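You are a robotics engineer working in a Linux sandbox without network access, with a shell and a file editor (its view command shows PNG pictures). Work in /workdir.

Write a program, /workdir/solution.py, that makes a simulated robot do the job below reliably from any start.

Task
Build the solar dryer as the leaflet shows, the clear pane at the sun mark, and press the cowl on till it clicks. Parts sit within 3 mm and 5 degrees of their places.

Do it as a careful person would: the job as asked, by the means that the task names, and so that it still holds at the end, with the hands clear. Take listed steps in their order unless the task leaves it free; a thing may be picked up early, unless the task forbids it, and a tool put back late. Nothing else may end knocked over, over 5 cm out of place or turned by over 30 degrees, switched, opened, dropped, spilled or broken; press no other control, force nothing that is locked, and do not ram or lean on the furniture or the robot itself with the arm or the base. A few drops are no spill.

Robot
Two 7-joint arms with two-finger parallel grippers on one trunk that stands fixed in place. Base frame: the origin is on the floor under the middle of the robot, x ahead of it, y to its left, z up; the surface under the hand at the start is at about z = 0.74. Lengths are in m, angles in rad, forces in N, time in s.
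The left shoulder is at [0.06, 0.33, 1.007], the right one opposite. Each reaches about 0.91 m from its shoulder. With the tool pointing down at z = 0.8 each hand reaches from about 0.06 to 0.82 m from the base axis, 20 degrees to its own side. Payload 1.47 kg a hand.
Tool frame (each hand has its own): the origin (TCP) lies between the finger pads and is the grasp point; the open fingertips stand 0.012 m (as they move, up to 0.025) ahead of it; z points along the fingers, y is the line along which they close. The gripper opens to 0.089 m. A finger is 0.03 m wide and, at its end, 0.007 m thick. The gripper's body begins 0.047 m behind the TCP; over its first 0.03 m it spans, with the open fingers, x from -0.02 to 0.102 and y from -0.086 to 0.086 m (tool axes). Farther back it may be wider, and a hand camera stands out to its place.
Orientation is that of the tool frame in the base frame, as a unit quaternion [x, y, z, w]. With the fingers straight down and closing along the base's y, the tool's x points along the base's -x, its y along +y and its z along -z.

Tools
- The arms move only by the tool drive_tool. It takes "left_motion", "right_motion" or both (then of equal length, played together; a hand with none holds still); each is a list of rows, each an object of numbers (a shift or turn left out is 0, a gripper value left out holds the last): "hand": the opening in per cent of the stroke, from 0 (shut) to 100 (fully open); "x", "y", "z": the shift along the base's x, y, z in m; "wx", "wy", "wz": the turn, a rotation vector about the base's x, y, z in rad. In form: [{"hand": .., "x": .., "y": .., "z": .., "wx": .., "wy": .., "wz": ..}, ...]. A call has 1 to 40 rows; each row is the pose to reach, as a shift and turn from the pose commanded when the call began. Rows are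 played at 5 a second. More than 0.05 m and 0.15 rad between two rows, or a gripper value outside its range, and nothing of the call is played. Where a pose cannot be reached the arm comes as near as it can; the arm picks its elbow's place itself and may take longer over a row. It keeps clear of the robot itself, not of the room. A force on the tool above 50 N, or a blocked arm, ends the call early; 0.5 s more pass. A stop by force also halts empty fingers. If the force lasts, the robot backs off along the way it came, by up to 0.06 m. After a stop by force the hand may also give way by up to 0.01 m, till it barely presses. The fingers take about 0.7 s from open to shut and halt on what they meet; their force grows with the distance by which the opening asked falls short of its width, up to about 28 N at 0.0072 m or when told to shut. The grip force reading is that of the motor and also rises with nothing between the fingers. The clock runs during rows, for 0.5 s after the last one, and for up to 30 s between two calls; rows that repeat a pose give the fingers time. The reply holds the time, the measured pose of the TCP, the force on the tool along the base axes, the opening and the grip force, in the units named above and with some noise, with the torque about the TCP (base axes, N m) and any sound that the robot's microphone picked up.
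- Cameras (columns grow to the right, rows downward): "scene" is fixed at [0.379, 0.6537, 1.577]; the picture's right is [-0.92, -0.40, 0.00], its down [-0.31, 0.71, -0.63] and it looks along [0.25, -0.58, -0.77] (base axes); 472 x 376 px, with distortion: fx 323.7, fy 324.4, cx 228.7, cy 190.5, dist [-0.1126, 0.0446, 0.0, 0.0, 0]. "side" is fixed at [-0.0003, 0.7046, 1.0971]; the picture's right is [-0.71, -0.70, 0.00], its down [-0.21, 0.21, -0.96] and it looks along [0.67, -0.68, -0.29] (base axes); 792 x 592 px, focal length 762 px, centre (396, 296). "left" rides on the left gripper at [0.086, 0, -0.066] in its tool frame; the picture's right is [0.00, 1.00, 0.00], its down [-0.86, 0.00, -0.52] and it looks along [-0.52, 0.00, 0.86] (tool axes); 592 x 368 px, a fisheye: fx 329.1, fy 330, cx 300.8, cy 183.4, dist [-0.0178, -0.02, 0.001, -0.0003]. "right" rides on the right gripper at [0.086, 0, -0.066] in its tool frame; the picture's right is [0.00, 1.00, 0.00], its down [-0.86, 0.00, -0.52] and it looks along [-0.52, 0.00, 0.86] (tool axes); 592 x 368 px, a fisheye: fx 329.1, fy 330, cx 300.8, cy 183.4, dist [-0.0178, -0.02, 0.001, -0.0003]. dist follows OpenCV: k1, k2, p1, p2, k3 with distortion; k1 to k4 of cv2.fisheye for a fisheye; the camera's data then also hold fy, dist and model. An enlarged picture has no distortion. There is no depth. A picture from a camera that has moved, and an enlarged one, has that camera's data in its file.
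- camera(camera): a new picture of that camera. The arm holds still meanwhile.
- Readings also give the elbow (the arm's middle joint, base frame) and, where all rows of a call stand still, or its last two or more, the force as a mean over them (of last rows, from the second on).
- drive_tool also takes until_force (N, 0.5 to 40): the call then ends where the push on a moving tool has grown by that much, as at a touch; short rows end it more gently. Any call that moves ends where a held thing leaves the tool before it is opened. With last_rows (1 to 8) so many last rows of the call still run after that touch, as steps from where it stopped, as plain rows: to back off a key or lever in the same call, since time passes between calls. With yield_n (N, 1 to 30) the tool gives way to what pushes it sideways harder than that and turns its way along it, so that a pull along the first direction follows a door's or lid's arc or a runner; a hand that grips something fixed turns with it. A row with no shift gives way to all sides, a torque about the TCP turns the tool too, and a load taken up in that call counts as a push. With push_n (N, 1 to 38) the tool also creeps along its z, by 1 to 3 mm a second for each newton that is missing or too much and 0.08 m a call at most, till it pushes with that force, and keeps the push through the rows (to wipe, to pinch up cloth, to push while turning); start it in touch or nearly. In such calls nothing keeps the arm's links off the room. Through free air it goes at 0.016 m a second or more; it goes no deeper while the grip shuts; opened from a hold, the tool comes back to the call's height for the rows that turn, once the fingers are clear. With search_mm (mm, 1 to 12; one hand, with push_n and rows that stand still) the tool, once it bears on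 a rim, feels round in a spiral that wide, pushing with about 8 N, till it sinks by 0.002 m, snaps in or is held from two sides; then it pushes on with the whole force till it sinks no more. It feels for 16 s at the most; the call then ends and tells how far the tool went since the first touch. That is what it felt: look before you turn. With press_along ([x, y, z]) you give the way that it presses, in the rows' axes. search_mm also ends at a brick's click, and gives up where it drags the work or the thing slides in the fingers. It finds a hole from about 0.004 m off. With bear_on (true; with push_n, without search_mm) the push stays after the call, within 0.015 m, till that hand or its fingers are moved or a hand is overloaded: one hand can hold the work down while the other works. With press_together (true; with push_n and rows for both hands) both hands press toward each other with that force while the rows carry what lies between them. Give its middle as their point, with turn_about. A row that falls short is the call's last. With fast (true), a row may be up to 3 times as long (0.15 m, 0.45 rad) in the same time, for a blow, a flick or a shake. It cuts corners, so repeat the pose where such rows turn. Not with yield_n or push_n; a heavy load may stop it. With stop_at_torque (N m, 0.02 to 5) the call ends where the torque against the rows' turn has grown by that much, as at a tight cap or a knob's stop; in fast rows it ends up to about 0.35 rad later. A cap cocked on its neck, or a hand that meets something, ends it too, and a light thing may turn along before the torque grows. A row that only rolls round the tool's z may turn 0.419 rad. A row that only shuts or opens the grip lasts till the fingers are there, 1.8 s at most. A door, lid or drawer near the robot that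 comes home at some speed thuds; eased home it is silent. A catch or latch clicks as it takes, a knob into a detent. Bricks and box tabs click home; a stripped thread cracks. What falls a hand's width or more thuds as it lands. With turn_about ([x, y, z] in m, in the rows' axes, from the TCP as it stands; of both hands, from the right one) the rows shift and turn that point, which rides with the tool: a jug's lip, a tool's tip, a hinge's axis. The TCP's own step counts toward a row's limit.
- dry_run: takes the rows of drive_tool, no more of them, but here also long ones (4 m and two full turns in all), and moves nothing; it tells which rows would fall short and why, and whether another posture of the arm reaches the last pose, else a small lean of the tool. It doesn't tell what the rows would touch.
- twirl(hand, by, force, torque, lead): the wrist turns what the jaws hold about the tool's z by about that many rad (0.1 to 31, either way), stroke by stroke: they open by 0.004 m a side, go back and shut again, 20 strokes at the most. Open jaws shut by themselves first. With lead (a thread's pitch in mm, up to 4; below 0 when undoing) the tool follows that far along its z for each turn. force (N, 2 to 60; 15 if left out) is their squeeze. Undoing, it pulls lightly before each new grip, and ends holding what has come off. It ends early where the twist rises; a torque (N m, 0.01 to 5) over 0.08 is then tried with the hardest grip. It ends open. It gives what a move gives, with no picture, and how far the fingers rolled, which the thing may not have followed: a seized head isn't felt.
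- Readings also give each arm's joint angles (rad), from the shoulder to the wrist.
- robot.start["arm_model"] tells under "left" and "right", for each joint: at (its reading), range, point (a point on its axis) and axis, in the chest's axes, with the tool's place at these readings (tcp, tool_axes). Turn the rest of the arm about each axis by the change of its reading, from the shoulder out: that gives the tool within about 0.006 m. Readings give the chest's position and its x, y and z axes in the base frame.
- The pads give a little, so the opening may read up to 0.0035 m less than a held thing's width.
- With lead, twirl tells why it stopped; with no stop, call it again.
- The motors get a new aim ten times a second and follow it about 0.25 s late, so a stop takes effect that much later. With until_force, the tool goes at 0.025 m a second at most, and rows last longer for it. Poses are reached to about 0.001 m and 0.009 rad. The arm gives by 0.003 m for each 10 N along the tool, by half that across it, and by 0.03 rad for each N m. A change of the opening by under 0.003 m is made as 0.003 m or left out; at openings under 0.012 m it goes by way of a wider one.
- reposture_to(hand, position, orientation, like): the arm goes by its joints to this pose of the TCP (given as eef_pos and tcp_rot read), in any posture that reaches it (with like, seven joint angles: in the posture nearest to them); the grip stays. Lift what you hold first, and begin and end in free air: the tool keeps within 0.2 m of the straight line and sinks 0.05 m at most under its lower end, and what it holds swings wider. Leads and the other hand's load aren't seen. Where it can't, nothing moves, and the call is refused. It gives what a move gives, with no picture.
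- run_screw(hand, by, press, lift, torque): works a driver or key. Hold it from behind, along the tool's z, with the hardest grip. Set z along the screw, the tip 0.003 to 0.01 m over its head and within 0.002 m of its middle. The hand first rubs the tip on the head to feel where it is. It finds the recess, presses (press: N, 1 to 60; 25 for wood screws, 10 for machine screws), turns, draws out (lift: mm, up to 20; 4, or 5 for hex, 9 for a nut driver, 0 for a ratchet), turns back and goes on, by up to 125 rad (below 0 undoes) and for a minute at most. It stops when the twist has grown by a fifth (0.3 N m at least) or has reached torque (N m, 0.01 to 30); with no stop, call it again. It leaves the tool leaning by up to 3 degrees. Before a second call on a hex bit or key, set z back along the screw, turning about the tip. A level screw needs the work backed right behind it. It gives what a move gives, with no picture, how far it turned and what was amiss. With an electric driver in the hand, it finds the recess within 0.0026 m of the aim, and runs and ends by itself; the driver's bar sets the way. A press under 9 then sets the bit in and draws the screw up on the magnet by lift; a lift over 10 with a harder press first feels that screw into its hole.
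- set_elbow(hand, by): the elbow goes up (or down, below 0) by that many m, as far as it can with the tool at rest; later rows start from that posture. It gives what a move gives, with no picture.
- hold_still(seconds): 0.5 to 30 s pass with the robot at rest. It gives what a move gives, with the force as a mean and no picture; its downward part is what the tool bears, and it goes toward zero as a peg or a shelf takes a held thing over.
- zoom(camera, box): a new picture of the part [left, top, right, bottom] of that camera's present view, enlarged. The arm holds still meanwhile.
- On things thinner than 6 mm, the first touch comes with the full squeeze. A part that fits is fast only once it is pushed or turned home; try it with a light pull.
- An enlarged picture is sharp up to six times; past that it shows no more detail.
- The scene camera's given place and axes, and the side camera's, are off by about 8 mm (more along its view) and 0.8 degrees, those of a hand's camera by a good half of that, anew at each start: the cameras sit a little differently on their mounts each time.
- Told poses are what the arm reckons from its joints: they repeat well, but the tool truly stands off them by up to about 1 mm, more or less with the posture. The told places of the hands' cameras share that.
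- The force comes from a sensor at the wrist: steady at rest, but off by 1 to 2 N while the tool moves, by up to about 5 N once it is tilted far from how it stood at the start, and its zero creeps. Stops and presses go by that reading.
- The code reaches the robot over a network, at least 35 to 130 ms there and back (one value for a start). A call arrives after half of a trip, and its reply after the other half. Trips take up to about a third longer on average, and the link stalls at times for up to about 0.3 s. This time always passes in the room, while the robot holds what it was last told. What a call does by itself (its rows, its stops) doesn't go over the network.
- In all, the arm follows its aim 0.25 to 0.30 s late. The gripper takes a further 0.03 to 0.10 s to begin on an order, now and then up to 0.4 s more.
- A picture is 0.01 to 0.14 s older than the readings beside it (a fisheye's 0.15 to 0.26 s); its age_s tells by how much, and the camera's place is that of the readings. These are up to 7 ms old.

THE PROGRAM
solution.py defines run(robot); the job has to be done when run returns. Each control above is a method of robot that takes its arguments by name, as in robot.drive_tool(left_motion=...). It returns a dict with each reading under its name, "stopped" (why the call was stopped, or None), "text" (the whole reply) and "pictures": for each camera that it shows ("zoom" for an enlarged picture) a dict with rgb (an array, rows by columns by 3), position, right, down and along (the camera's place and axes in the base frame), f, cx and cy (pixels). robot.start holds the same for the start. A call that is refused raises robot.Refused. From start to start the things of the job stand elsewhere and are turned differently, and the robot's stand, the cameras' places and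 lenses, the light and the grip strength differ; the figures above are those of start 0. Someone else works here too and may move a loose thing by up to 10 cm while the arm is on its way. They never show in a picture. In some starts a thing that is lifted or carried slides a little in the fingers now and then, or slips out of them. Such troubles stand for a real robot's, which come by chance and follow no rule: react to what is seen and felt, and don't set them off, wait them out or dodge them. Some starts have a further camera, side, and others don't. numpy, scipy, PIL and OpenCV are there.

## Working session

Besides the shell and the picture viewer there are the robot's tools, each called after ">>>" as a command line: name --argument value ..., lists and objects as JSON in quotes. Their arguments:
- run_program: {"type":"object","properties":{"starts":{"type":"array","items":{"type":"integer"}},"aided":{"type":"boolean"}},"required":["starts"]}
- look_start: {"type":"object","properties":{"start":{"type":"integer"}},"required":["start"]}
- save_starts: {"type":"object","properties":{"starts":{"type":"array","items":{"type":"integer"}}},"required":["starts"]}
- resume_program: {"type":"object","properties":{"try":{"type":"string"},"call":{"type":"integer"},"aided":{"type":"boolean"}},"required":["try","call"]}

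Start 0 reads:
t: 0.0
left_eef_pos: [0.4217, 0.1914, 1.0802]
left_tcp_rot: [-0.001, 1.0, 0.0, 0.0]
left_contact_force: [0.0, 0.0, 0.0]
left_torque: [0.0, 0.0, 0.0]
left_width: 0.0888
left_gripper_force: 0.0
left_joint angles: [0.668, -0.319, -0.251, 2.03, -0.079, 1.424, -2.7]
left_elbow: [0.0342, 0.367, 1.3009]
right_eef_pos: [0.4017, -0.2303, 1.0932]
right_tcp_rot: [0.001, 1.0, 0.0, 0.002]
right_contact_force: [0.0, 0.0, 0.0]
right_torque: [0.0, 0.0, 0.0]
right_width: 0.0888
right_gripper_force: 0.0
right_joint angles: [1.365, -0.646, -0.752, 2.058, -0.426, 1.585, -2.424]
right_elbow: [0.0651, -0.4799, 1.264]
chest position: [-0.0002, 0.0, 1.0068]
chest axes: [[1.0, 0.0, 0.0], [0.0, 1.0, 0.0], [0.0, 0.0, 1.0]]
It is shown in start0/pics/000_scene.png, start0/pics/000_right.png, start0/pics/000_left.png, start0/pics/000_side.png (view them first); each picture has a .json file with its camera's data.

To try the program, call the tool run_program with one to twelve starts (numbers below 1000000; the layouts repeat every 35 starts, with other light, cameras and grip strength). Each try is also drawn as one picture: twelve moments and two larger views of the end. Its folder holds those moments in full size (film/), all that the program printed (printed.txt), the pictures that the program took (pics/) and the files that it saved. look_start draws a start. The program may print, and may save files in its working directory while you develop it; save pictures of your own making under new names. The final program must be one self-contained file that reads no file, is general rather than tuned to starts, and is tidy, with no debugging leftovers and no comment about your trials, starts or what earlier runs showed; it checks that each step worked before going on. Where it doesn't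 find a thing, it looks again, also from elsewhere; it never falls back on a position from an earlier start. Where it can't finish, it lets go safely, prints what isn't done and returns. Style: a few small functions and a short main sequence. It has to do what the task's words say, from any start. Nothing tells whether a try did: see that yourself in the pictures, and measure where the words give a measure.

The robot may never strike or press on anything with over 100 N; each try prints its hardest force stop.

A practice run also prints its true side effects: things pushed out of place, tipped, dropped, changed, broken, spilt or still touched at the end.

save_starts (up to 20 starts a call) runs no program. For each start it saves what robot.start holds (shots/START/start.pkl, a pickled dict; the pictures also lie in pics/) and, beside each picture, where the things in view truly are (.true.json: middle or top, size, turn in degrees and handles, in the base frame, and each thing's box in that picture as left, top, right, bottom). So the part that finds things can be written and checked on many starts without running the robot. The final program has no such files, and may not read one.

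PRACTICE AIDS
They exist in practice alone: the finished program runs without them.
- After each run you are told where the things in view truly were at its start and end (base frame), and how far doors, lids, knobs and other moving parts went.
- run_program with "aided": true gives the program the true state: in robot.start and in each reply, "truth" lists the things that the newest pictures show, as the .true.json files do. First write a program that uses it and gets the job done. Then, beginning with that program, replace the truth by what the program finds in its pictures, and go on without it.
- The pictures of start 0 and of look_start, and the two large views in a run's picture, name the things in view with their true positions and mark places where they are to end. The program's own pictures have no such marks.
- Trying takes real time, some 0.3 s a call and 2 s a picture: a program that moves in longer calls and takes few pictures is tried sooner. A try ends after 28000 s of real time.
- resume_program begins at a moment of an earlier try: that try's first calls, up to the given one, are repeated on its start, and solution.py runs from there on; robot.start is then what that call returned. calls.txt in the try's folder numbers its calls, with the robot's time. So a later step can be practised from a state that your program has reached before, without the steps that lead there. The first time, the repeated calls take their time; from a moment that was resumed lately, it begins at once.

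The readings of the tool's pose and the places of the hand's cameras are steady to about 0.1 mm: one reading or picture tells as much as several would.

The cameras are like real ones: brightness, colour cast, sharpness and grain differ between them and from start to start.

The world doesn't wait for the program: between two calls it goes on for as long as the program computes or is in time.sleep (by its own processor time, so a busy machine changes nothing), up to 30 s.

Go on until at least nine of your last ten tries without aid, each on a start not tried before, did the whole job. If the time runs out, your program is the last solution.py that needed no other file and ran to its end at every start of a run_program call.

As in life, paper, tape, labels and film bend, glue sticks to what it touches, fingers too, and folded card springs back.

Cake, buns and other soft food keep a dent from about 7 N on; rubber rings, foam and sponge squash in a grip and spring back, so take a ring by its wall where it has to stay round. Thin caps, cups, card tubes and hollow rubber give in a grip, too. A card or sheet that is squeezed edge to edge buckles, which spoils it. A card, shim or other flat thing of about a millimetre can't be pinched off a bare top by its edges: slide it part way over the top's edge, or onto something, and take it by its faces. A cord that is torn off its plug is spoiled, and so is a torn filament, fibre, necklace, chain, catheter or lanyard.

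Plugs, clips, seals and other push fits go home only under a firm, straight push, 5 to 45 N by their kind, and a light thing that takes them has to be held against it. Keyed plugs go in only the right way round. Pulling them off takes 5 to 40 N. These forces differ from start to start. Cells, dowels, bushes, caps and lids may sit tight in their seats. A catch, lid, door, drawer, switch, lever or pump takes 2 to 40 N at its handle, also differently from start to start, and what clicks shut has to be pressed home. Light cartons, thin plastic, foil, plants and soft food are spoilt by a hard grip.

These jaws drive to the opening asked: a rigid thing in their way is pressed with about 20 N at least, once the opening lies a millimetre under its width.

```bash
cd /workdir; ls -laR . | head -50; for f in start0/pics/*.json; do echo $f; cat $f; echo; done; nproc; free -g; python3 --version
```

```text
.:
total 16
drwxr-xr-x  4 agent agent 4096 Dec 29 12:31 .
drwxr-xr-x 22 root  root  4096 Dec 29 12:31 ..
drwxr-xr-x  2 agent agent 4096 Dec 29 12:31 pics
drwxr-xr-x  3 agent agent 4096 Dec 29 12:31 start0

./pics:
total 8
drwxr-xr-x 2 agent agent 4096 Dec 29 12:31 .
drwxr-xr-x 4 agent agent 4096 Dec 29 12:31 ..

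./start0:
total 12
drwxr-xr-x 3 agent agent 4096 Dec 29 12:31 .
drwxr-xr-x 4 agent agent 4096 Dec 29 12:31 ..
drwxr-xr-x 2 agent agent 4096 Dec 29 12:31 pics

./start0/pics:
total 1592
drwxr-xr-x 2 agent agent   4096 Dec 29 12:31 .
drwxr-xr-x 3 agent agent   4096 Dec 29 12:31 ..
-rw-r--r-- 1 agent agent    271 Jan  1  1970 000_left.json
-rw-r--r-- 1 agent agent 284221 Jan  1  1970 000_left.png
-rw-r--r-- 1 agent agent    271 Jan  1  1970 000_right.json
-rw-r--r-- 1 agent agent 355462 Jan  1  1970 000_right.png
-rw-r--r-- 1 agent agent    269 Jan  1  1970 000_scene.json
-rw-r--r-- 1 agent agent 299016 Jan  1  1970 000_scene.png
-rw-r--r-- 1 agent agent    200 Jan  1  1970 000_side.json
-rw-r--r-- 1 agent agent 656039 Jan  1  1970 000_side.png
start0/pics/000_left.json
{"position": [0.3353, 0.1914, 1.1457], "right": [-0.0028, 1.0, -0.0009], "down": [0.8564, 0.0029, 0.5162], "along": [0.5162, 0.0006, -0.8564], "f": 329.1, "cx": 300.8, "cy": 183.4, "fy": 330.0, "dist": [-0.0178, -0.02, 0.001, -0.0003], "model": "fisheye", "age_s": 0.209}
start0/pics/000_right.json
{"position": [0.3154, -0.2301, 1.1582], "right": [0.0006, 1.0, -0.0011], "down": [0.8546, 0.0002, 0.5194], "along": [0.5194, -0.0013, -0.8546], "f": 329.1, "cx": 300.8, "cy": 183.4, "fy": 330.0, "dist": [-0.0178, -0.02, 0.001, -0.0003], "model": "fisheye", "age_s": 0.24}
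start0/pics/000_scene.json
{"position": [0.379, 0.6537, 1.577], "right": [-0.9176, -0.3974, 0.0], "down": [-0.3074, 0.7098, -0.6338], "along": [0.2519, -0.5816, -0.7735], "f": 323.7, "cx": 228.7, "cy": 190.5, "fy": 324.4, "dist": [-0.1126, 0.0446, 0.0, 0.0, 0], "model": "radial", "age_s": 0.096}
start0/pics/000_side.json
{"position": [-0.0003, 0.7046, 1.0971], "right": [-0.7117, -0.7025, 0.0], "down": [-0.2057, 0.2084, -0.9562], "along": [0.6717, -0.6805, -0.2928], "f": 761.8, "cx": 396.0, "cy": 296.0, "age_s": 0.085}
2
               total        used        free      shared  buff/cache   available
Mem:               3           0           3           0           0           3
Swap:              0           0           0
Python 3.13.15
```

View /workdir/start0/pics/000_scene.png

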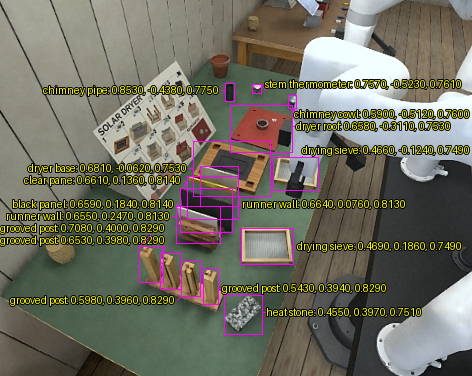

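View /workdir/start0/pics/000_side.png

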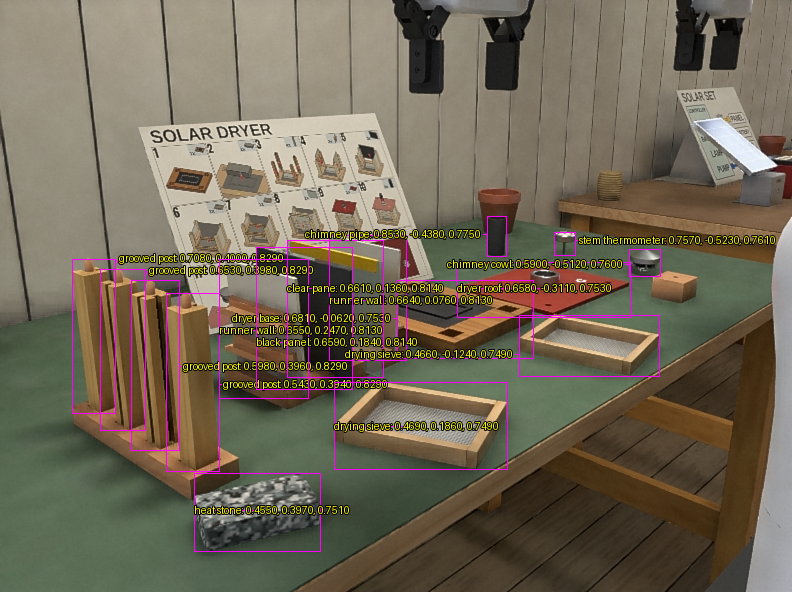

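View /workdir/start0/pics/000_left.png

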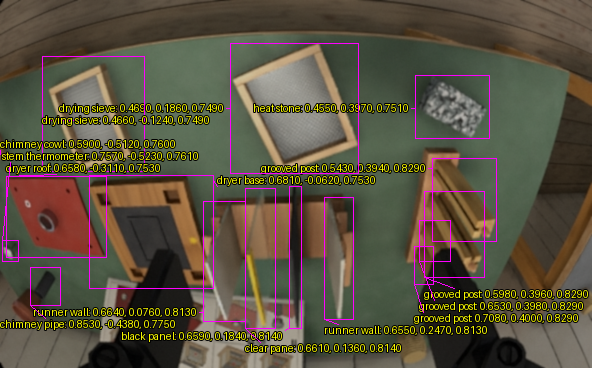

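View /workdir/start0/pics/000_right.png

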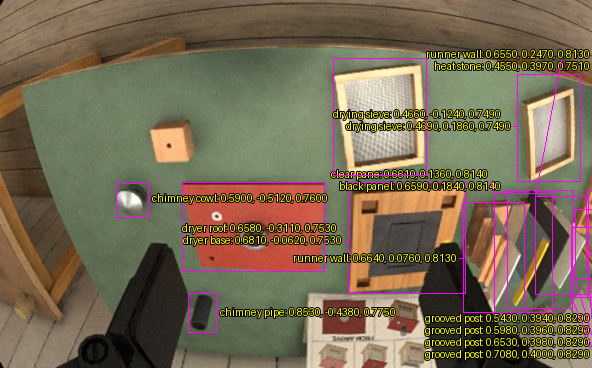

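>>> save_starts --starts '[0,1,2,3,4,5,6,7,8,9,10,11,12,13,14,15,16,17,18,19]'

```text
shots/0: start.pkl, pics/000_scene.true.json, pics/000_right.true.json, pics/000_left.true.json, pics/000_side.true.json
shots/1: start.pkl, pics/000_scene.true.json, pics/000_right.true.json, pics/000_left.true.json, pics/000_side.true.json
shots/2: start.pkl, pics/000_scene.true.json, pics/000_right.true.json, pics/000_left.true.json, pics/000_side.true.json
shots/3: start.pkl, pics/000_scene.true.json, pics/000_right.true.json, pics/000_left.true.json, pics/000_side.true.json
shots/4: start.pkl, pics/000_scene.true.json, pics/000_right.true.json, pics/000_left.true.json, pics/000_side.true.json
shots/5: start.pkl, pics/000_scene.true.json, pics/000_right.true.json, pics/000_left.true.json, pics/000_side.true.json
shots/6: start.pkl, pics/000_scene.true.json, pics/000_right.true.json, pics/000_left.true.json, pics/000_side.true.json
shots/7: start.pkl, pics/000_scene.true.json, pics/000_right.true.json, pics/000_left.true.json, pics/000_side.true.json
shots/8: start.pkl, pics/000_scene.true.json, pics/000_right.true.json, pics/000_left.true.json, pics/000_side.true.json
shots/9: start.pkl, pics/000_scene.true.json, pics/000_right.true.json, pics/000_left.true.json, pics/000_side.true.json
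shots/10: start.pkl, pics/000_scene.true.json, pics/000_right.true.json, pics/000_left.true.json, pics/000_side.true.json
shots/11: start.pkl, pics/000_scene.true.json, pics/000_right.true.json, pics/000_left.true.json, pics/000_side.true.json
shots/12: start.pkl, pics/000_scene.true.json, pics/000_right.true.json, pics/000_left.true.json, pics/000_side.true.json
shots/13: start.pkl, pics/000_scene.true.json, pics/000_right.true.json, pics/000_left.true.json, pics/000_side.true.json
shots/14: start.pkl, pics/000_scene.true.json, pics/000_right.true.json, pics/000_left.true.json, pics/000_side.true.json
shots/15: start.pkl, pics/000_scene.true.json, pics/000_right.true.json, pics/000_left.true.json, pics/000_side.true.json
shots/16: start.pkl, pics/000_scene.true.json, pics/000_right.true.json, pics/000_left.true.json, pics/000_side.true.json
shots/17: start.pkl, pics/000_scene.true.json, pics/000_right.true.json, pics/000_left.true.json, pics/000_side.true.json
shots/18: start.pkl, pics/000_scene.true.json, pics/000_right.true.json, pics/000_left.true.json, pics/000_side.true.json
shots/19: start.pkl, pics/000_scene.true.json, pics/000_right.true.json, pics/000_left.true.json, pics/000_side.true.json
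```

```bash
cd /workdir; cat > solution.py <<'EOF'
def run(robot):
    print({k:v for k,v in robot.start.items() if k!='pictures'})
    r=robot.zoom(camera="side", box=[130,100,450,340])
    print(r['text'])
    robot.zoom(camera="side", box=[140,130,290,250])
    robot.zoom(camera="side", box=[270,120,420,240])
    robot.zoom(camera="scene", box=[75,50,230,190])
EOF
```

```text
(no output)
```

>>> run_program --starts '[0]' --aided true

```text
start 0: the program ran to its end; ended at 1 s after 4 calls; force stops 0; side effects: none; picture: runs/002_start0/film.png
truly, at the start (base frame, m): dryer base middle [0.681, -0.062, 0.753], turned -177.0 degrees; heat stone middle [0.455, 0.397, 0.751], turned -112.0 degrees; grooved post middle [0.543, 0.394, 0.829], turned -88.0 degrees; grooved post middle [0.598, 0.396, 0.829], turned 92.0 degrees; grooved post middle [0.653, 0.398, 0.829], turned 2.0 degrees; grooved post middle [0.708, 0.4, 0.829], turned -88.0 degrees; runner wall middle [0.655, 0.247, 0.813], turned -177.0 degrees; runner wall middle [0.664, 0.076, 0.813], turned 3.0 degrees; black panel middle [0.659, 0.184, 0.814], turned 3.0 degrees; clear pane middle [0.661, 0.136, 0.814], turned 3.0 degrees; drying sieve middle [0.469, 0.186, 0.749], turned 23.0 degrees; drying sieve middle [0.466, -0.124, 0.749], turned 10.0 degrees; dryer roof middle [0.658, -0.311, 0.753], turned -91.0 degrees; chimney pipe middle [0.853, -0.438, 0.775], turned 78.0 degrees; stem thermometer middle [0.757, -0.523, 0.761], turned -146.0 degrees; chimney cowl middle [0.59, -0.512, 0.76], turned 6.0 degrees
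truly, at the end (base frame, m): dryer base middle [0.681, -0.062, 0.753], turned -177.0 degrees; heat stone middle [0.455, 0.397, 0.751], turned -112.0 degrees; grooved post middle [0.543, 0.394, 0.829], turned -88.0 degrees; grooved post middle [0.598, 0.396, 0.829], turned 92.0 degrees; grooved post middle [0.653, 0.398, 0.829], turned 2.0 degrees; grooved post middle [0.708, 0.4, 0.829], turned -88.0 degrees; runner wall middle [0.655, 0.247, 0.813], turned -177.0 degrees; runner wall middle [0.664, 0.076, 0.813], turned 3.0 degrees; black panel middle [0.659, 0.184, 0.814], turned 3.0 degrees; clear pane middle [0.661, 0.136, 0.814], turned 3.0 degrees; drying sieve middle [0.469, 0.186, 0.749], turned 23.0 degrees; drying sieve middle [0.466, -0.124, 0.749], turned 10.0 degrees; dryer roof middle [0.658, -0.311, 0.753], turned -91.0 degrees; chimney pipe middle [0.853, -0.438, 0.775], turned 78.0 degrees; stem thermometer middle [0.757, -0.523, 0.761], turned -146.0 degrees; chimney cowl middle [0.59, -0.512, 0.76], turned 6.0 degrees
 0.882]}, {'name': 'drying sieve', 'centre': [0.469, 0.186, 0.749], 'size': [0.143, 0.112, 0.018], 'yaw': 23.0, 'tilt': 0, 'foot_top_z': [0.74, 0.758]}, {'name': 'drying sieve', 'centre': [0.466, -0.124, 0.749], 'size': [0.143, 0.112, 0.018], 'yaw': 10.0, 'tilt': 0, 'foot_top_z': [0.74, 0.758]}, {'name': 'dryer roof', 'centre': [0.658, -0.311, 0.753], 'size': [0.22, 0.18, 0.026], 'yaw': -91.0, 'tilt': 0, 'foot_top_z': [0.74, 0.766]}, {'name': 'chimney pipe', 'centre': [0.853, -0.438, 0.775], 'size': [0.034, 0.034, 0.07], 'yaw': 78.0, 'tilt': 0, 'foot_top_z': [0.74, 0.81]}, {'name': 'stem thermometer', 'centre': [0.757, -0.523, 0.761], 'size': [0.038, 0.038, 0.041], 'yaw': -146.0, 'tilt': 0, 'foot_top_z': [0.74, 0.781]}, {'name': 'chimney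 cowl', 'centre': [0.59, -0.512, 0.76], 'size': [0.05, 0.05, 0.041], 'yaw': 6.0, 'tilt': 0, 'foot_top_z': [0.74, 0.781]}], 'arm_model': {'left': {'at': [0.66776, -0.31974, -0.25168, 2.02982, -0.07889, 1.42332, -2.69985], 'range': [[-3.05433, 3.05433], [-2.02458, 2.05949], [-3.05433, 3.05433], [-0.05236, 3.15905], [-3.05433, 3.05433], [-1.65806, 3.10669], [-3.05433, 3.05433]], 'point': [[0.06, 0.33, 0.0], [0.06, 0.33, 0.0], [-0.0123, 0.387, 0.2781], [0.0337, 0.3674, 0.2941], [0.3531, 0.2238, 0.32], [0.3531, 0.2238, 0.32], [0.4218, 0.1914, 0.2229]], 'axis': [[0.0, 0.0, -1.0], [0.6192, 0.7852, 0.0], [0.2468, -0.1946, -0.9493], [0.4141, 0.9069, -0.0783], [-0.8948, 0.4214, 0.1476], [0.426, 0.9047, -0.0004], [0.0008, 0.0, 1.0]], 'slides': [False, False, False, False, False, False, False], 'tcp': [0.4216, 0.1914, 0.0731], 'tool_axes': [[-1.0, -0.0017, 0.0008], [-0.0017, 1.0, 0.0], [-0.0008, 0.0, -1.0]]}, 'right': {'at': [1.3645, -0.64647, -0.75224, 2.05739, -0.42621, 1.58424, -2.42409], 'range': [[-3.05433, 3.05433], [-2.02458, 2.05949], [-3.05433, 3.05433], [-0.05236, 3.15905], [-3.05433, 3.05433], [-1.65806, 3.10669], [-3.05433, 3.05433]], 'point': [[0.06, -0.33, 0.0], [0.06, -0.33, 0.0], [0.0239, -0.5027, 0.2339], [0.0652, -0.4801, 0.257], [0.3437, -0.2801, 0.3329], [0.3437, -0.2801, 0.3329], [0.4013, -0.2303, 0.236]], 'axis': [[0.0, 0.0, 1.0], [-0.9788, 0.2048, 0.0], [-0.1233, -0.5895, 0.7983], [-0.603, 0.6834, 0.4116], [0.7544, 0.6563, 0.0154], [-0.6563, 0.7545, -0.0019], [0.0028, -0.0002, -1.0]], 'slides': [False, False, False, False, False, False, False], 'tcp': [0.4017, -0.2303, 0.0862], 'tool_axes': [[-1.0, 0.0017, -0.0028], [0.0017, 1.0, -0.0001], [0.0028, -0.0002, -1.0]]}}}
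2.47 times; it has an f, cx and cy of its own
```

```bash
cd /workdir; ls -R runs; cat runs/002_start0/calls.txt; cat shots/0/pics/000_scene.true.json; echo; ls shots/*/pics/*side.png
```

```text
runs:
002_start0

runs/002_start0:
calls.txt
film
film.png
pics
printed.txt
solution.py

runs/002_start0/film:
00_0s.png
01_0s.png
02_0s.png
03_0s.png
04_0s.png
05_0s.png
06_1s.png
07_1s.png
08_1s.png
09_1s.png
10_1s.png
11_1s.png

runs/002_start0/pics:
000_left.json
000_left.png
000_right.json
000_right.png
000_scene.json
000_scene.png
000_side.json
000_side.png
001_zoom.json
001_zoom.png
002_zoom.json
002_zoom.png
003_zoom.json
003_zoom.png
004_zoom.json
004_zoom.png
1 0.1 s zoom
2 0.2 s zoom
3 0.4 s zoom
4 0.5 s zoom
{"time_s": 0.0, "things": [{"name": "dryer base", "centre": [0.681, -0.062, 0.753], "size": [0.22, 0.18, 0.026], "yaw": -177.0, "tilt": 0, "foot_top_z": [0.74, 0.766], "box": [193, 141, 270, 196]}, {"name": "heat stone", "centre": [0.455, 0.397, 0.751], "size": [0.09, 0.048, 0.022], "yaw": -112.0, "tilt": 0, "foot_top_z": [0.74, 0.762], "box": [224, 295, 262, 334]}, {"name": "grooved post", "centre": [0.543, 0.394, 0.829], "size": [0.024, 0.024, 0.166], "yaw": -88.0, "tilt": 0, "foot_top_z": [0.746, 0.912], "box": [203, 269, 218, 304]}, {"name": "grooved post", "centre": [0.598, 0.396, 0.829], "size": [0.024, 0.024, 0.166], "yaw": 92.0, "tilt": 0, "foot_top_z": [0.746, 0.912], "box": [181, 261, 200, 296]}, {"name": "grooved post", "centre": [0.653, 0.398, 0.829], "size": [0.024, 0.024, 0.166], "yaw": 2.0, "tilt": 0, "foot_top_z": [0.746, 0.912], "box": [160, 253, 181, 289]}, {"name": "grooved post", "centre": [0.708, 0.4, 0.829], "size": [0.024, 0.024, 0.166], "yaw": -88.0, "tilt": 0, "foot_top_z": [0.746, 0.912], "box": [139, 246, 163, 282]}, {"name": "runner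 wall", "centre": [0.655, 0.247, 0.813], "size": [0.116, 0.024, 0.136], "yaw": -177.0, "tilt": 4, "foot_top_z": [0.745, 0.882], "box": [176, 206, 220, 243]}, {"name": "runner wall", "centre": [0.664, 0.076, 0.813], "size": [0.116, 0.024, 0.136], "yaw": 3.0, "tilt": 4, "foot_top_z": [0.745, 0.882], "box": [200, 166, 238, 206]}, {"name": "black panel", "centre": [0.659, 0.184, 0.814], "size": [0.156, 0.004, 0.136], "yaw": 3.0, "tilt": 1, "foot_top_z": [0.746, 0.882], "box": [180, 188, 232, 232]}, {"name": "clear pane", "centre": [0.661, 0.136, 0.814], "size": [0.156, 0.004, 0.136], "yaw": 3.0, "tilt": 1, "foot_top_z": [0.746, 0.882], "box": [187, 176, 238, 219]}, {"name": "drying sieve", "centre": [0.469, 0.186, 0.749], "size": [0.143, 0.112, 0.018], "yaw": 23.0, "tilt": 0, "foot_top_z": [0.74, 0.758], "box": [241, 228, 293, 264]}, {"name": "drying sieve", "centre": [0.466, -0.124, 0.749], "size": [0.143, 0.112, 0.018], "yaw": 10.0, "tilt": 0, "foot_top_z": [0.74, 0.758], "box": [273, 157, 318, 190]}, {"name": "dryer roof", "centre": [0.658, -0.311, 0.753], "size": [0.22, 0.18, 0.026], "yaw": -91.0, "tilt": 0, "foot_top_z": [0.74, 0.766], "box": [230, 105, 292, 152]}, {"name": "chimney pipe", "centre": [0.853, -0.438, 0.775], "size": [0.034, 0.034, 0.07], "yaw": 78.0, "tilt": 0, "foot_top_z": [0.74, 0.81], "box": [225, 83, 234, 101]}, {"name": "stem thermometer", "centre": [0.757, -0.523, 0.761], "size": [0.038, 0.038, 0.041], "yaw": -146.0, "tilt": 0, "foot_top_z": [0.74, 0.781], "box": [252, 84, 261, 93]}, {"name": "chimney cowl", "centre": [0.59, -0.512, 0.76], "size": [0.05, 0.05, 0.041], "yaw": 6.0, "tilt": 0, "foot_top_z": [0.74, 0.781], "box": [288, 95, 296, 108]}]}
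shots/0/pics/000_side.png
shots/1/pics/000_side.png
shots/10/pics/000_side.png
shots/11/pics/000_side.png
shots/12/pics/000_side.png
shots/13/pics/000_side.png
shots/14/pics/000_side.png
shots/15/pics/000_side.png
shots/16/pics/000_side.png
shots/17/pics/000_side.png
shots/18/pics/000_side.png
shots/19/pics/000_side.png
shots/2/pics/000_side.png
shots/3/pics/000_side.png
shots/4/pics/000_side.png
shots/5/pics/000_side.png
shots/6/pics/000_side.png
shots/7/pics/000_side.png
shots/8/pics/000_side.png
shots/9/pics/000_side.png
```

View /workdir/runs/002_start0/pics/001_zoom.png

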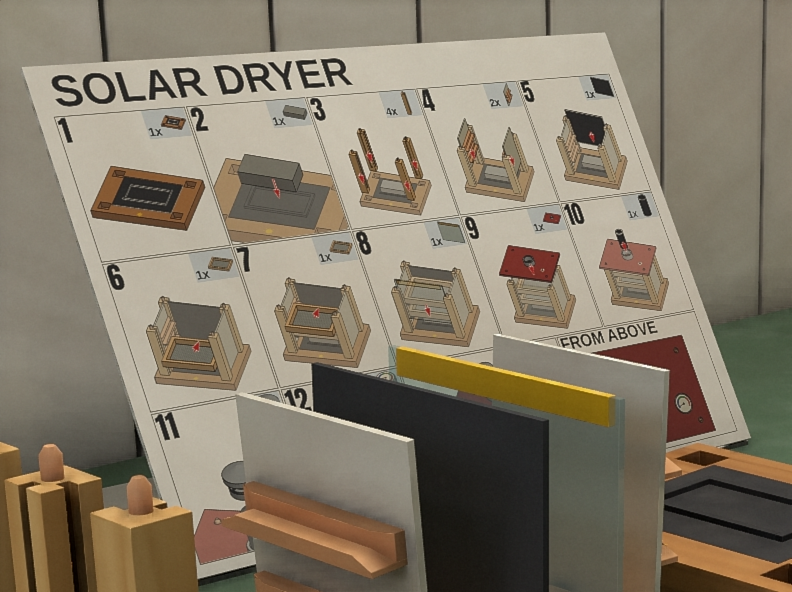

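View /workdir/runs/002_start0/pics/004_zoom.png

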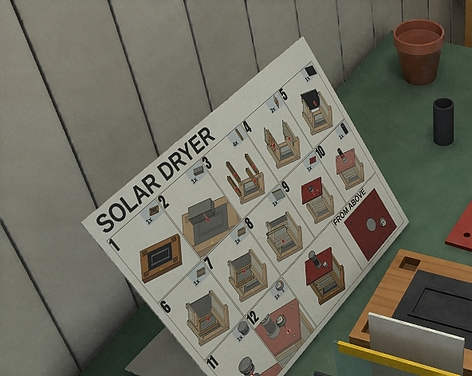

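View /workdir/runs/002_start0/film.png

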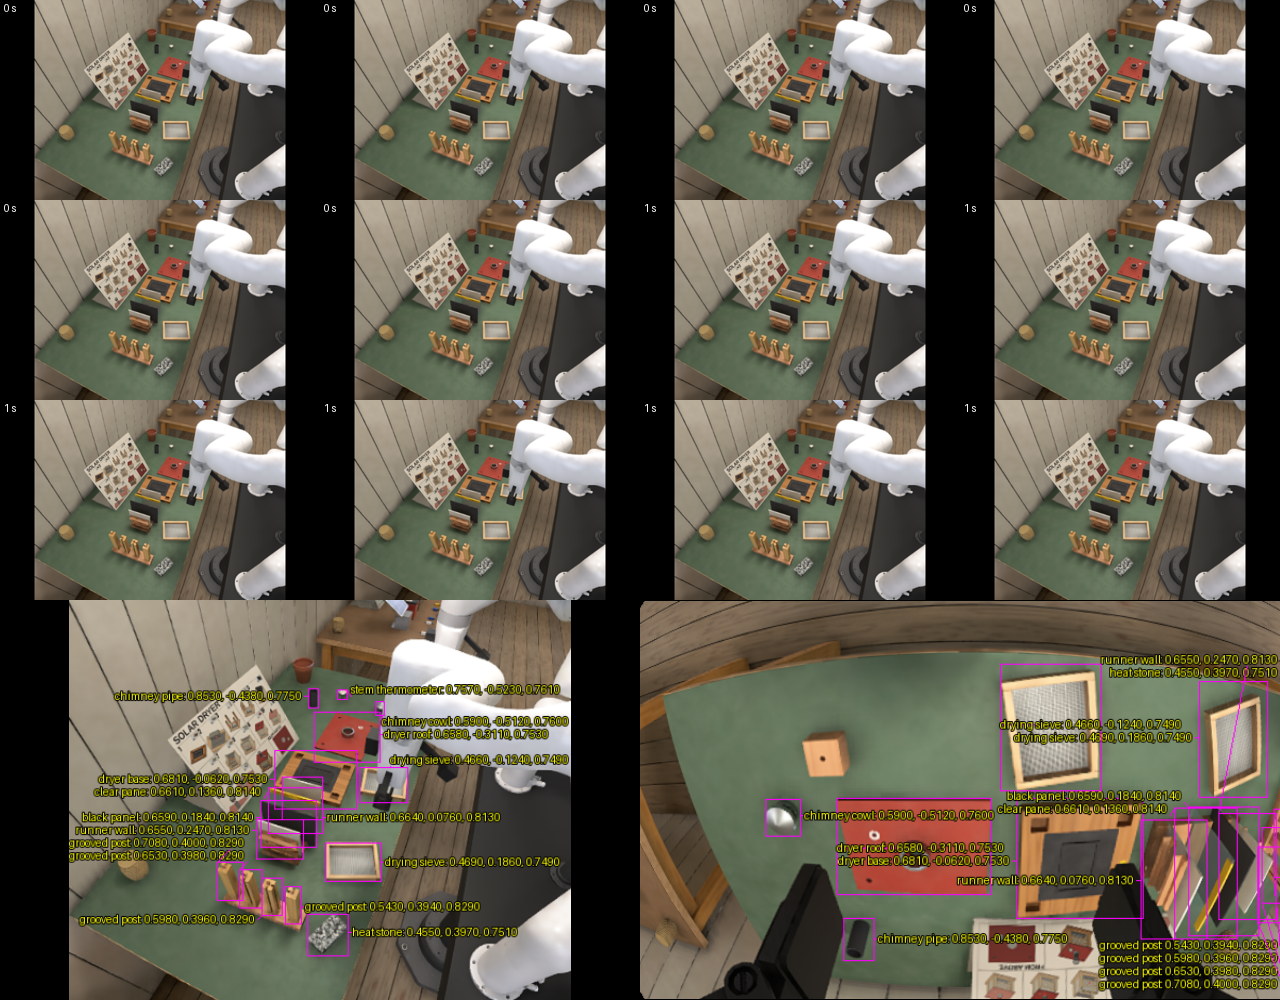

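```bash
cd /workdir; mkdir -p dev; cat > dev/m.py <<'EOF'
import pickle, json, numpy as np, cv2, glob
from PIL import Image
ims=[]
for s in range(20):
    d=pickle.load(open(f'shots/{s}/start.pkl','rb'))
    T={}
    th=[]
    for c in ['scene','side','left','right']:
        try: t=json.load(open(f'shots/{s}/pics/000_{c}.true.json'))['things']
        except: continue
        for x in t:
            k=(x['name'],tuple(x['centre']))
            if k not in T: T[k]=x
    print('start',s, list(d['pictures'].keys()), d['left_eef_pos'], d['right_eef_pos'], d['chest position'], d['pictures']['scene']['position'], d['pictures']['scene']['rgb'].shape, d['pictures']['left']['rgb'].shape, d['pictures']['left']['f'])
    for k,x in T.items():
        print('   ',x['name'],x['centre'],x['size'],x['yaw'],x['tilt'],x['foot_top_z'])
    ims.append(cv2.resize(d['pictures']['scene']['rgb'],(472,376)))
for j in range(2):
  Image.fromarray(np.vstack([np.hstack(ims[j*9+i*3:j*9+i*3+3]) for i in range(3)])).save(f'dev/scenes{j}.png')
print(d.keys()); print({k:(v if k!='rgb' else v.shape) for k,v in d['pictures']['left'].items()})
EOF
python3 dev/m.py > dev/all.txt; head -90 dev/all.txt; grep start dev/all.txt; tail -2 dev/all.txt
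```

```text
start 0 ['scene', 'right', 'left', 'side'] [0.4217, 0.1914, 1.0802] [0.4017, -0.2303, 1.0932] [-0.0002, 0.0, 1.0068] [0.379  0.6537 1.577 ] (376, 472, 3) (368, 592, 3) 329.1
    dryer base [0.681, -0.062, 0.753] [0.22, 0.18, 0.026] -177.0 0 [0.74, 0.766]
    heat stone [0.455, 0.397, 0.751] [0.09, 0.048, 0.022] -112.0 0 [0.74, 0.762]
    grooved post [0.543, 0.394, 0.829] [0.024, 0.024, 0.166] -88.0 0 [0.746, 0.912]
    grooved post [0.598, 0.396, 0.829] [0.024, 0.024, 0.166] 92.0 0 [0.746, 0.912]
    grooved post [0.653, 0.398, 0.829] [0.024, 0.024, 0.166] 2.0 0 [0.746, 0.912]
    grooved post [0.708, 0.4, 0.829] [0.024, 0.024, 0.166] -88.0 0 [0.746, 0.912]
    runner wall [0.655, 0.247, 0.813] [0.116, 0.024, 0.136] -177.0 4 [0.745, 0.882]
    runner wall [0.664, 0.076, 0.813] [0.116, 0.024, 0.136] 3.0 4 [0.745, 0.882]
    black panel [0.659, 0.184, 0.814] [0.156, 0.004, 0.136] 3.0 1 [0.746, 0.882]
    clear pane [0.661, 0.136, 0.814] [0.156, 0.004, 0.136] 3.0 1 [0.746, 0.882]
    drying sieve [0.469, 0.186, 0.749] [0.143, 0.112, 0.018] 23.0 0 [0.74, 0.758]
    drying sieve [0.466, -0.124, 0.749] [0.143, 0.112, 0.018] 10.0 0 [0.74, 0.758]
    dryer roof [0.658, -0.311, 0.753] [0.22, 0.18, 0.026] -91.0 0 [0.74, 0.766]
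    chimney pipe [0.853, -0.438, 0.775] [0.034, 0.034, 0.07] 78.0 0 [0.74, 0.81]
    stem thermometer [0.757, -0.523, 0.761] [0.038, 0.038, 0.041] -146.0 0 [0.74, 0.781]
    chimney cowl [0.59, -0.512, 0.76] [0.05, 0.05, 0.041] 6.0 0 [0.74, 0.781]
start 1 ['scene', 'right', 'left', 'side'] [0.4257, 0.1817, 1.067] [0.5598, -0.2597, 1.0065] [0.0, -0.0001, 1.0068] [ 0.9195 -0.5538  1.6652] (376, 472, 3) (368, 592, 3) 329.1
    dryer base [0.549, -0.058, 0.753] [0.22, 0.18, 0.026] -91.0 0 [0.74, 0.766]
    heat stone [0.666, 0.394, 0.751] [0.09, 0.048, 0.022] -37.0 0 [0.74, 0.762]
    grooved post [0.392, 0.348, 0.829] [0.024, 0.024, 0.166] -91.0 0 [0.746, 0.912]
    grooved post [0.447, 0.347, 0.829] [0.024, 0.024, 0.166] 89.0 0 [0.746, 0.912]
    grooved post [0.502, 0.346, 0.829] [0.024, 0.024, 0.166] -1.0 0 [0.746, 0.912]
    grooved post [0.557, 0.345, 0.829] [0.024, 0.024, 0.166] -91.0 0 [0.746, 0.912]
    runner wall [0.627, 0.276, 0.813] [0.116, 0.024, 0.136] 175.0 4 [0.745, 0.882]
    runner wall [0.613, 0.105, 0.813] [0.116, 0.024, 0.136] -5.0 4 [0.745, 0.882]
    black panel [0.622, 0.213, 0.814] [0.156, 0.004, 0.136] -5.0 1 [0.746, 0.882]
    clear pane [0.618, 0.165, 0.814] [0.156, 0.004, 0.136] -5.0 1 [0.746, 0.882]
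    drying sieve [0.422, 0.21, 0.749] [0.143, 0.112, 0.018] -156.0 0 [0.74, 0.758]
    drying sieve [0.359, -0.271, 0.749] [0.143, 0.112, 0.018] 62.0 0 [0.74, 0.758]
    dryer roof [0.576, -0.313, 0.753] [0.22, 0.18, 0.026] -91.0 0 [0.74, 0.766]
    chimney pipe [0.374, -0.502, 0.775] [0.034, 0.034, 0.07] 73.0 0 [0.74, 0.81]
    stem thermometer [0.576, -0.478, 0.761] [0.038, 0.038, 0.041] -90.0 0 [0.74, 0.781]
    chimney cowl [0.75, -0.384, 0.76] [0.05, 0.05, 0.041] 124.0 0 [0.74, 0.781]
start 2 ['scene', 'right', 'left', 'side'] [0.4727, 0.64, 1.0537] [0.3878, -0.2529, 1.0929] [0.0001, 0.0003, 1.0072] [0.1484 0.562  1.8024] (376, 472, 3) (368, 592, 3) 329.1
    dryer base [0.629, -0.103, 0.753] [0.22, 0.18, 0.026] -82.0 0 [0.74, 0.766]
    heat stone [0.751, 0.387, 0.751] [0.09, 0.048, 0.022] -95.0 0 [0.74, 0.762]
    grooved post [0.502, 0.3, 0.829] [0.024, 0.024, 0.166] -90.0 0 [0.746, 0.912]
    grooved post [0.558, 0.3, 0.829] [0.024, 0.024, 0.166] 90.0 0 [0.746, 0.912]
    grooved post [0.612, 0.3, 0.829] [0.024, 0.024, 0.166] 0.0 0 [0.746, 0.912]
    grooved post [0.667, 0.3, 0.829] [0.024, 0.024, 0.166] -90.0 0 [0.746, 0.912]
    runner wall [0.632, 0.23, 0.813] [0.116, 0.024, 0.136] -168.0 4 [0.745, 0.882]
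    runner wall [0.669, 0.063, 0.813] [0.116, 0.024, 0.136] 12.0 4 [0.745, 0.882]
    black panel [0.646, 0.168, 0.814] [0.156, 0.004, 0.136] 12.0 1 [0.746, 0.882]
    clear pane [0.656, 0.121, 0.814] [0.156, 0.004, 0.136] 12.0 1 [0.746, 0.882]
    drying sieve [0.445, 0.147, 0.749] [0.143, 0.112, 0.018] -75.0 0 [0.74, 0.758]
    drying sieve [0.414, -0.309, 0.749] [0.143, 0.112, 0.018] -76.0 0 [0.74, 0.758]
    dryer roof [0.61, -0.356, 0.753] [0.22, 0.18, 0.026] -87.0 0 [0.74, 0.766]
    chimney pipe [0.455, -0.537, 0.775] [0.034, 0.034, 0.07] 65.0 0 [0.74, 0.81]
    stem thermometer [0.879, -0.461, 0.761] [0.038, 0.038, 0.041] 160.0 0 [0.74, 0.781]
    chimney cowl [0.328, -0.509, 0.76] [0.05, 0.05, 0.041] 40.0 0 [0.74, 0.781]
start 3 ['scene', 'right', 'left', 'side'] [0.3351, 0.6211, 1.0561] [0.445, -0.126, 1.0084] [0.0001, 0.0002, 1.007] [ 0.4546 -0.6207  1.7609] (376, 472, 3) (368, 592, 3) 329.1
    dryer base [0.565, 0.015, 0.753] [0.22, 0.18, 0.026] 2.0 0 [0.74, 0.766]
    heat stone [0.446, 0.465, 0.751] [0.09, 0.048, 0.022] -83.0 0 [0.74, 0.762]
    grooved post [0.621, 0.392, 0.829] [0.024, 0.024, 0.166] -83.0 0 [0.746, 0.912]
    grooved post [0.675, 0.398, 0.829] [0.024, 0.024, 0.166] 97.0 0 [0.746, 0.912]
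    grooved post [0.73, 0.405, 0.829] [0.024, 0.024, 0.166] 7.0 0 [0.746, 0.912]
    grooved post [0.785, 0.411, 0.829] [0.024, 0.024, 0.166] -83.0 0 [0.746, 0.912]
    runner wall [0.672, 0.316, 0.813] [0.116, 0.024, 0.136] -175.0 4 [0.745, 0.882]
    runner wall [0.688, 0.146, 0.813] [0.116, 0.024, 0.136] 5.0 4 [0.745, 0.882]
    black panel [0.678, 0.254, 0.814] [0.156, 0.004, 0.136] 5.0 1 [0.746, 0.882]
    clear pane [0.682, 0.206, 0.814] [0.156, 0.004, 0.136] 5.0 1 [0.746, 0.882]
    drying sieve [0.491, 0.219, 0.749] [0.143, 0.112, 0.018] -70.0 0 [0.74, 0.758]
    drying sieve [0.455, -0.186, 0.749] [0.143, 0.112, 0.018] 84.0 0 [0.74, 0.758]
    dryer roof [0.644, -0.226, 0.753] [0.22, 0.18, 0.026] -97.0 0 [0.74, 0.766]
    chimney pipe [0.816, -0.499, 0.775] [0.034, 0.034, 0.07] 62.0 0 [0.74, 0.81]
    stem thermometer [0.578, -0.389, 0.761] [0.038, 0.038, 0.041] 179.0 0 [0.74, 0.781]
    chimney cowl [0.656, -0.438, 0.76] [0.05, 0.05, 0.041] -3.0 0 [0.74, 0.781]
start 4 ['scene', 'right', 'left', 'side'] [0.4252, 0.1829, 1.0445] [0.4372, -0.1531, 1.0352] [-0.0001, 0.0001, 1.007] [ 0.8558 -0.6658  1.6288] (376, 472, 3) (368, 592, 3) 329.1
    dryer base [0.557, -0.001, 0.753] [0.22, 0.18, 0.026] -85.0 0 [0.74, 0.766]
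    heat stone [0.52, 0.364, 0.751] [0.09, 0.048, 0.022] -85.0 0 [0.74, 0.762]
    grooved post [0.607, 0.43, 0.829] [0.024, 0.024, 0.166] -78.0 0 [0.746, 0.912]
    grooved post [0.66, 0.441, 0.829] [0.024, 0.024, 0.166] 102.0 0 [0.746, 0.912]
    grooved post [0.714, 0.453, 0.829] [0.024, 0.024, 0.166] 12.0 0 [0.746, 0.912]
    grooved post [0.768, 0.465, 0.829] [0.024, 0.024, 0.166] -78.0 0 [0.746, 0.912]
    runner wall [0.73, 0.335, 0.813] [0.116, 0.024, 0.136] 173.0 4 [0.745, 0.882]
    runner wall [0.711, 0.165, 0.813] [0.116, 0.024, 0.136] -7.0 4 [0.745, 0.882]
    black panel [0.723, 0.273, 0.814] [0.156, 0.004, 0.136] -7.0 1 [0.746, 0.882]
    clear pane [0.718, 0.225, 0.814] [0.156, 0.004, 0.136] -7.0 1 [0.746, 0.882]
    drying sieve [0.461, 0.213, 0.749] [0.143, 0.112, 0.018] 90.0 0 [0.74, 0.758]
    drying sieve [0.493, -0.218, 0.749] [0.143, 0.112, 0.018] -93.0 0 [0.74, 0.758]
    dryer roof [0.675, -0.247, 0.753] [0.22, 0.18, 0.026] -89.0 0 [0.74, 0.766]
    chimney pipe [0.834, -0.426, 0.775] [0.034, 0.034, 0.07] 96.0 0 [0.74, 0.81]
    stem thermometer [0.654, -0.416, 0.761] [0.038, 0.038, 0.041] 68.0 0 [0.74, 0.781]
    chimney cowl [0.741, -0.506, 0.76] [0.05, 0.05, 0.041] -67.0 0 [0.74, 0.781]
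start 5 ['scene', 'right', 'left', 'side'] [0.3743, 0.114, 1.0745] [0.4186, -0.1974, 1.0385] [0.0, -0.0, 1.007] [ 0.5477 -0.8648  1.536 ] (376, 472, 3) (368, 592, 3) 329.1
    dryer base [0.689, -0.14, 0.753] [0.22, 0.18, 0.026] 81.0 0 [0.74, 0.766]
    heat stone [0.868, 0.334, 0.751] [0.09, 0.048, 0.022] -166.0 0 [0.74, 0.762]
    grooved post [0.51, 0.3, 0.829] [0.024, 0.024, 0.166] -66.0 0 [0.746, 0.912]
    grooved post [0.56, 0.322, 0.829] [0.024, 0.024, 0.166] 114.0 0 [0.746, 0.912]
start 0 ['scene', 'right', 'left', 'side'] [0.4217, 0.1914, 1.0802] [0.4017, -0.2303, 1.0932] [-0.0002, 0.0, 1.0068] [0.379  0.6537 1.577 ] (376, 472, 3) (368, 592, 3) 329.1
start 1 ['scene', 'right', 'left', 'side'] [0.4257, 0.1817, 1.067] [0.5598, -0.2597, 1.0065] [0.0, -0.0001, 1.0068] [ 0.9195 -0.5538  1.6652] (376, 472, 3) (368, 592, 3) 329.1
start 2 ['scene', 'right', 'left', 'side'] [0.4727, 0.64, 1.0537] [0.3878, -0.2529, 1.0929] [0.0001, 0.0003, 1.0072] [0.1484 0.562  1.8024] (376, 472, 3) (368, 592, 3) 329.1
start 3 ['scene', 'right', 'left', 'side'] [0.3351, 0.6211, 1.0561] [0.445, -0.126, 1.0084] [0.0001, 0.0002, 1.007] [ 0.4546 -0.6207  1.7609] (376, 472, 3) (368, 592, 3) 329.1
start 4 ['scene', 'right', 'left', 'side'] [0.4252, 0.1829, 1.0445] [0.4372, -0.1531, 1.0352] [-0.0001, 0.0001, 1.007] [ 0.8558 -0.6658  1.6288] (376, 472, 3) (368, 592, 3) 329.1
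start 5 ['scene', 'right', 'left', 'side'] [0.3743, 0.114, 1.0745] [0.4186, -0.1974, 1.0385] [0.0, -0.0, 1.007] [ 0.5477 -0.8648  1.536 ] (376, 472, 3) (368, 592, 3) 329.1
start 6 ['scene', 'right', 'left', 'side'] [0.4428, 0.6764, 1.0268] [0.4291, -0.1734, 1.008] [-0.0001, 0.0001, 1.0071] [ 0.2186 -0.417   1.7785] (376, 472, 3) (368, 592, 3) 329.1
start 7 ['scene', 'right', 'left', 'side'] [0.4545, 0.087, 1.0066] [0.4009, -0.2313, 1.0814] [0.0001, -0.0001, 1.0071] [0.854  0.3882 1.7198] (376, 472, 3) (368, 592, 3) 329.1
start 8 ['scene', 'right', 'left', 'side'] [0.3796, 0.5708, 1.0844] [0.5559, -0.3555, 0.9959] [-0.0, 0.0002, 1.0071] [ 0.9621 -0.8358  1.625 ] (376, 472, 3) (368, 592, 3) 329.1
start 9 ['scene', 'right', 'left', 'side'] [0.4531, 0.0943, 1.0276] [0.3833, -0.2604, 1.0927] [-0.0001, -0.0001, 1.0068] [0.1086 0.7751 2.3286] (376, 472, 3) (368, 592, 3) 329.1
start 10 ['scene', 'right', 'left', 'side'] [0.4541, 0.2441, 1.0786] [0.4232, -0.1871, 1.0845] [0.0002, -0.0001, 1.007] [ 0.5872 -0.7917  1.5287] (376, 472, 3) (368, 592, 3) 329.1
start 11 ['scene', 'right', 'left', 'side'] [0.4426, 0.134, 1.0568] [0.4049, -0.2238, 1.0289] [0.0, 0.0001, 1.0069] [0.1316 0.9848 1.6772] (376, 472, 3) (368, 592, 3) 329.1
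start 12 ['scene', 'right', 'left', 'side'] [0.438, 0.1498, 1.0555] [0.4266, -0.1802, 1.0462] [0.0001, 0.0001, 1.0071] [0.3898 1.0991 1.7696] (376, 472, 3) (368, 592, 3) 329.1
start 13 ['scene', 'right', 'left', 'side'] [0.3386, 0.6184, 1.0797] [0.3783, -0.1006, 1.0822] [-0.0, 0.0001, 1.0068] [1.0752 0.6135 1.6747] (376, 472, 3) (368, 592, 3) 329.1
start 14 ['scene', 'right', 'left', 'side'] [0.3393, 0.6171, 1.0066] [0.4433, -0.1305, 0.9848] [0.0002, -0.0001, 1.007] [ 0.4894 -0.77    1.5822] (376, 472, 3) (368, 592, 3) 329.1
start 15 ['scene', 'right', 'left', 'side'] [0.4108, 0.2132, 1.0662] [0.5764, -0.2276, 0.9913] [0.0001, -0.0, 1.0071] [ 1.0978 -0.6516  1.9274] (376, 472, 3) (368, 592, 3) 329.1
start 16 ['scene', 'right', 'left', 'side'] [0.4569, 0.0741, 1.0212] [0.4067, -0.2221, 1.0467] [-0.0, -0.0, 1.0071] [1.0554 0.2763 1.5707] (376, 472, 3) (368, 592, 3) 329.1
start 17 ['scene', 'right', 'left', 'side'] [0.4167, 0.2007, 1.0857] [0.3564, -0.162, 1.0907] [0.0003, 0.0, 1.0069] [0.3068 0.9892 1.7607] (376, 472, 3) (368, 592, 3) 329.1
start 18 ['scene', 'right', 'left', 'side'] [0.4534, 0.6643, 1.0094] [0.4625, -0.2529, 1.0238] [-0.0001, -0.0, 1.007] [0.1158 0.5303 1.7784] (376, 472, 3) (368, 592, 3) 329.1
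start 19 ['scene', 'right', 'left', 'side'] [0.3388, 0.6182, 1.0483] [0.3754, -0.1131, 1.0652] [-0.0001, 0.0001, 1.0069] [ 0.0879 -0.9493  1.7807] (376, 472, 3) (368, 592, 3) 329.1
dict_keys(['stopped', 'text', 't', 'left_eef_pos', 'left_tcp_rot', 'left_contact_force', 'left_torque', 'left_width', 'left_gripper_force', 'left_joint angles', 'left_elbow', 'right_eef_pos', 'right_tcp_rot', 'right_contact_force', 'right_torque', 'right_width', 'right_gripper_force', 'right_joint angles', 'right_elbow', 'chest position', 'chest axes', 'pictures', 'arm_model'])
{'position': array([0.2526, 0.6181, 1.1137]), 'right': array([-1.4e-03,  1.0e+00, -4.0e-04]), 'down': array([0.856 , 0.0014, 0.517 ]), 'along': array([ 5.17e-01,  4.00e-04, -8.56e-01]), 'f': 329.1, 'cx': 300.8, 'cy': 183.4, 'fy': 330.0, 'dist': array([-0.0178, -0.02  ,  0.001 , -0.0003]), 'model': 'fisheye', 'age_s': 0.241, 'rgb': (368, 592, 3)}
```

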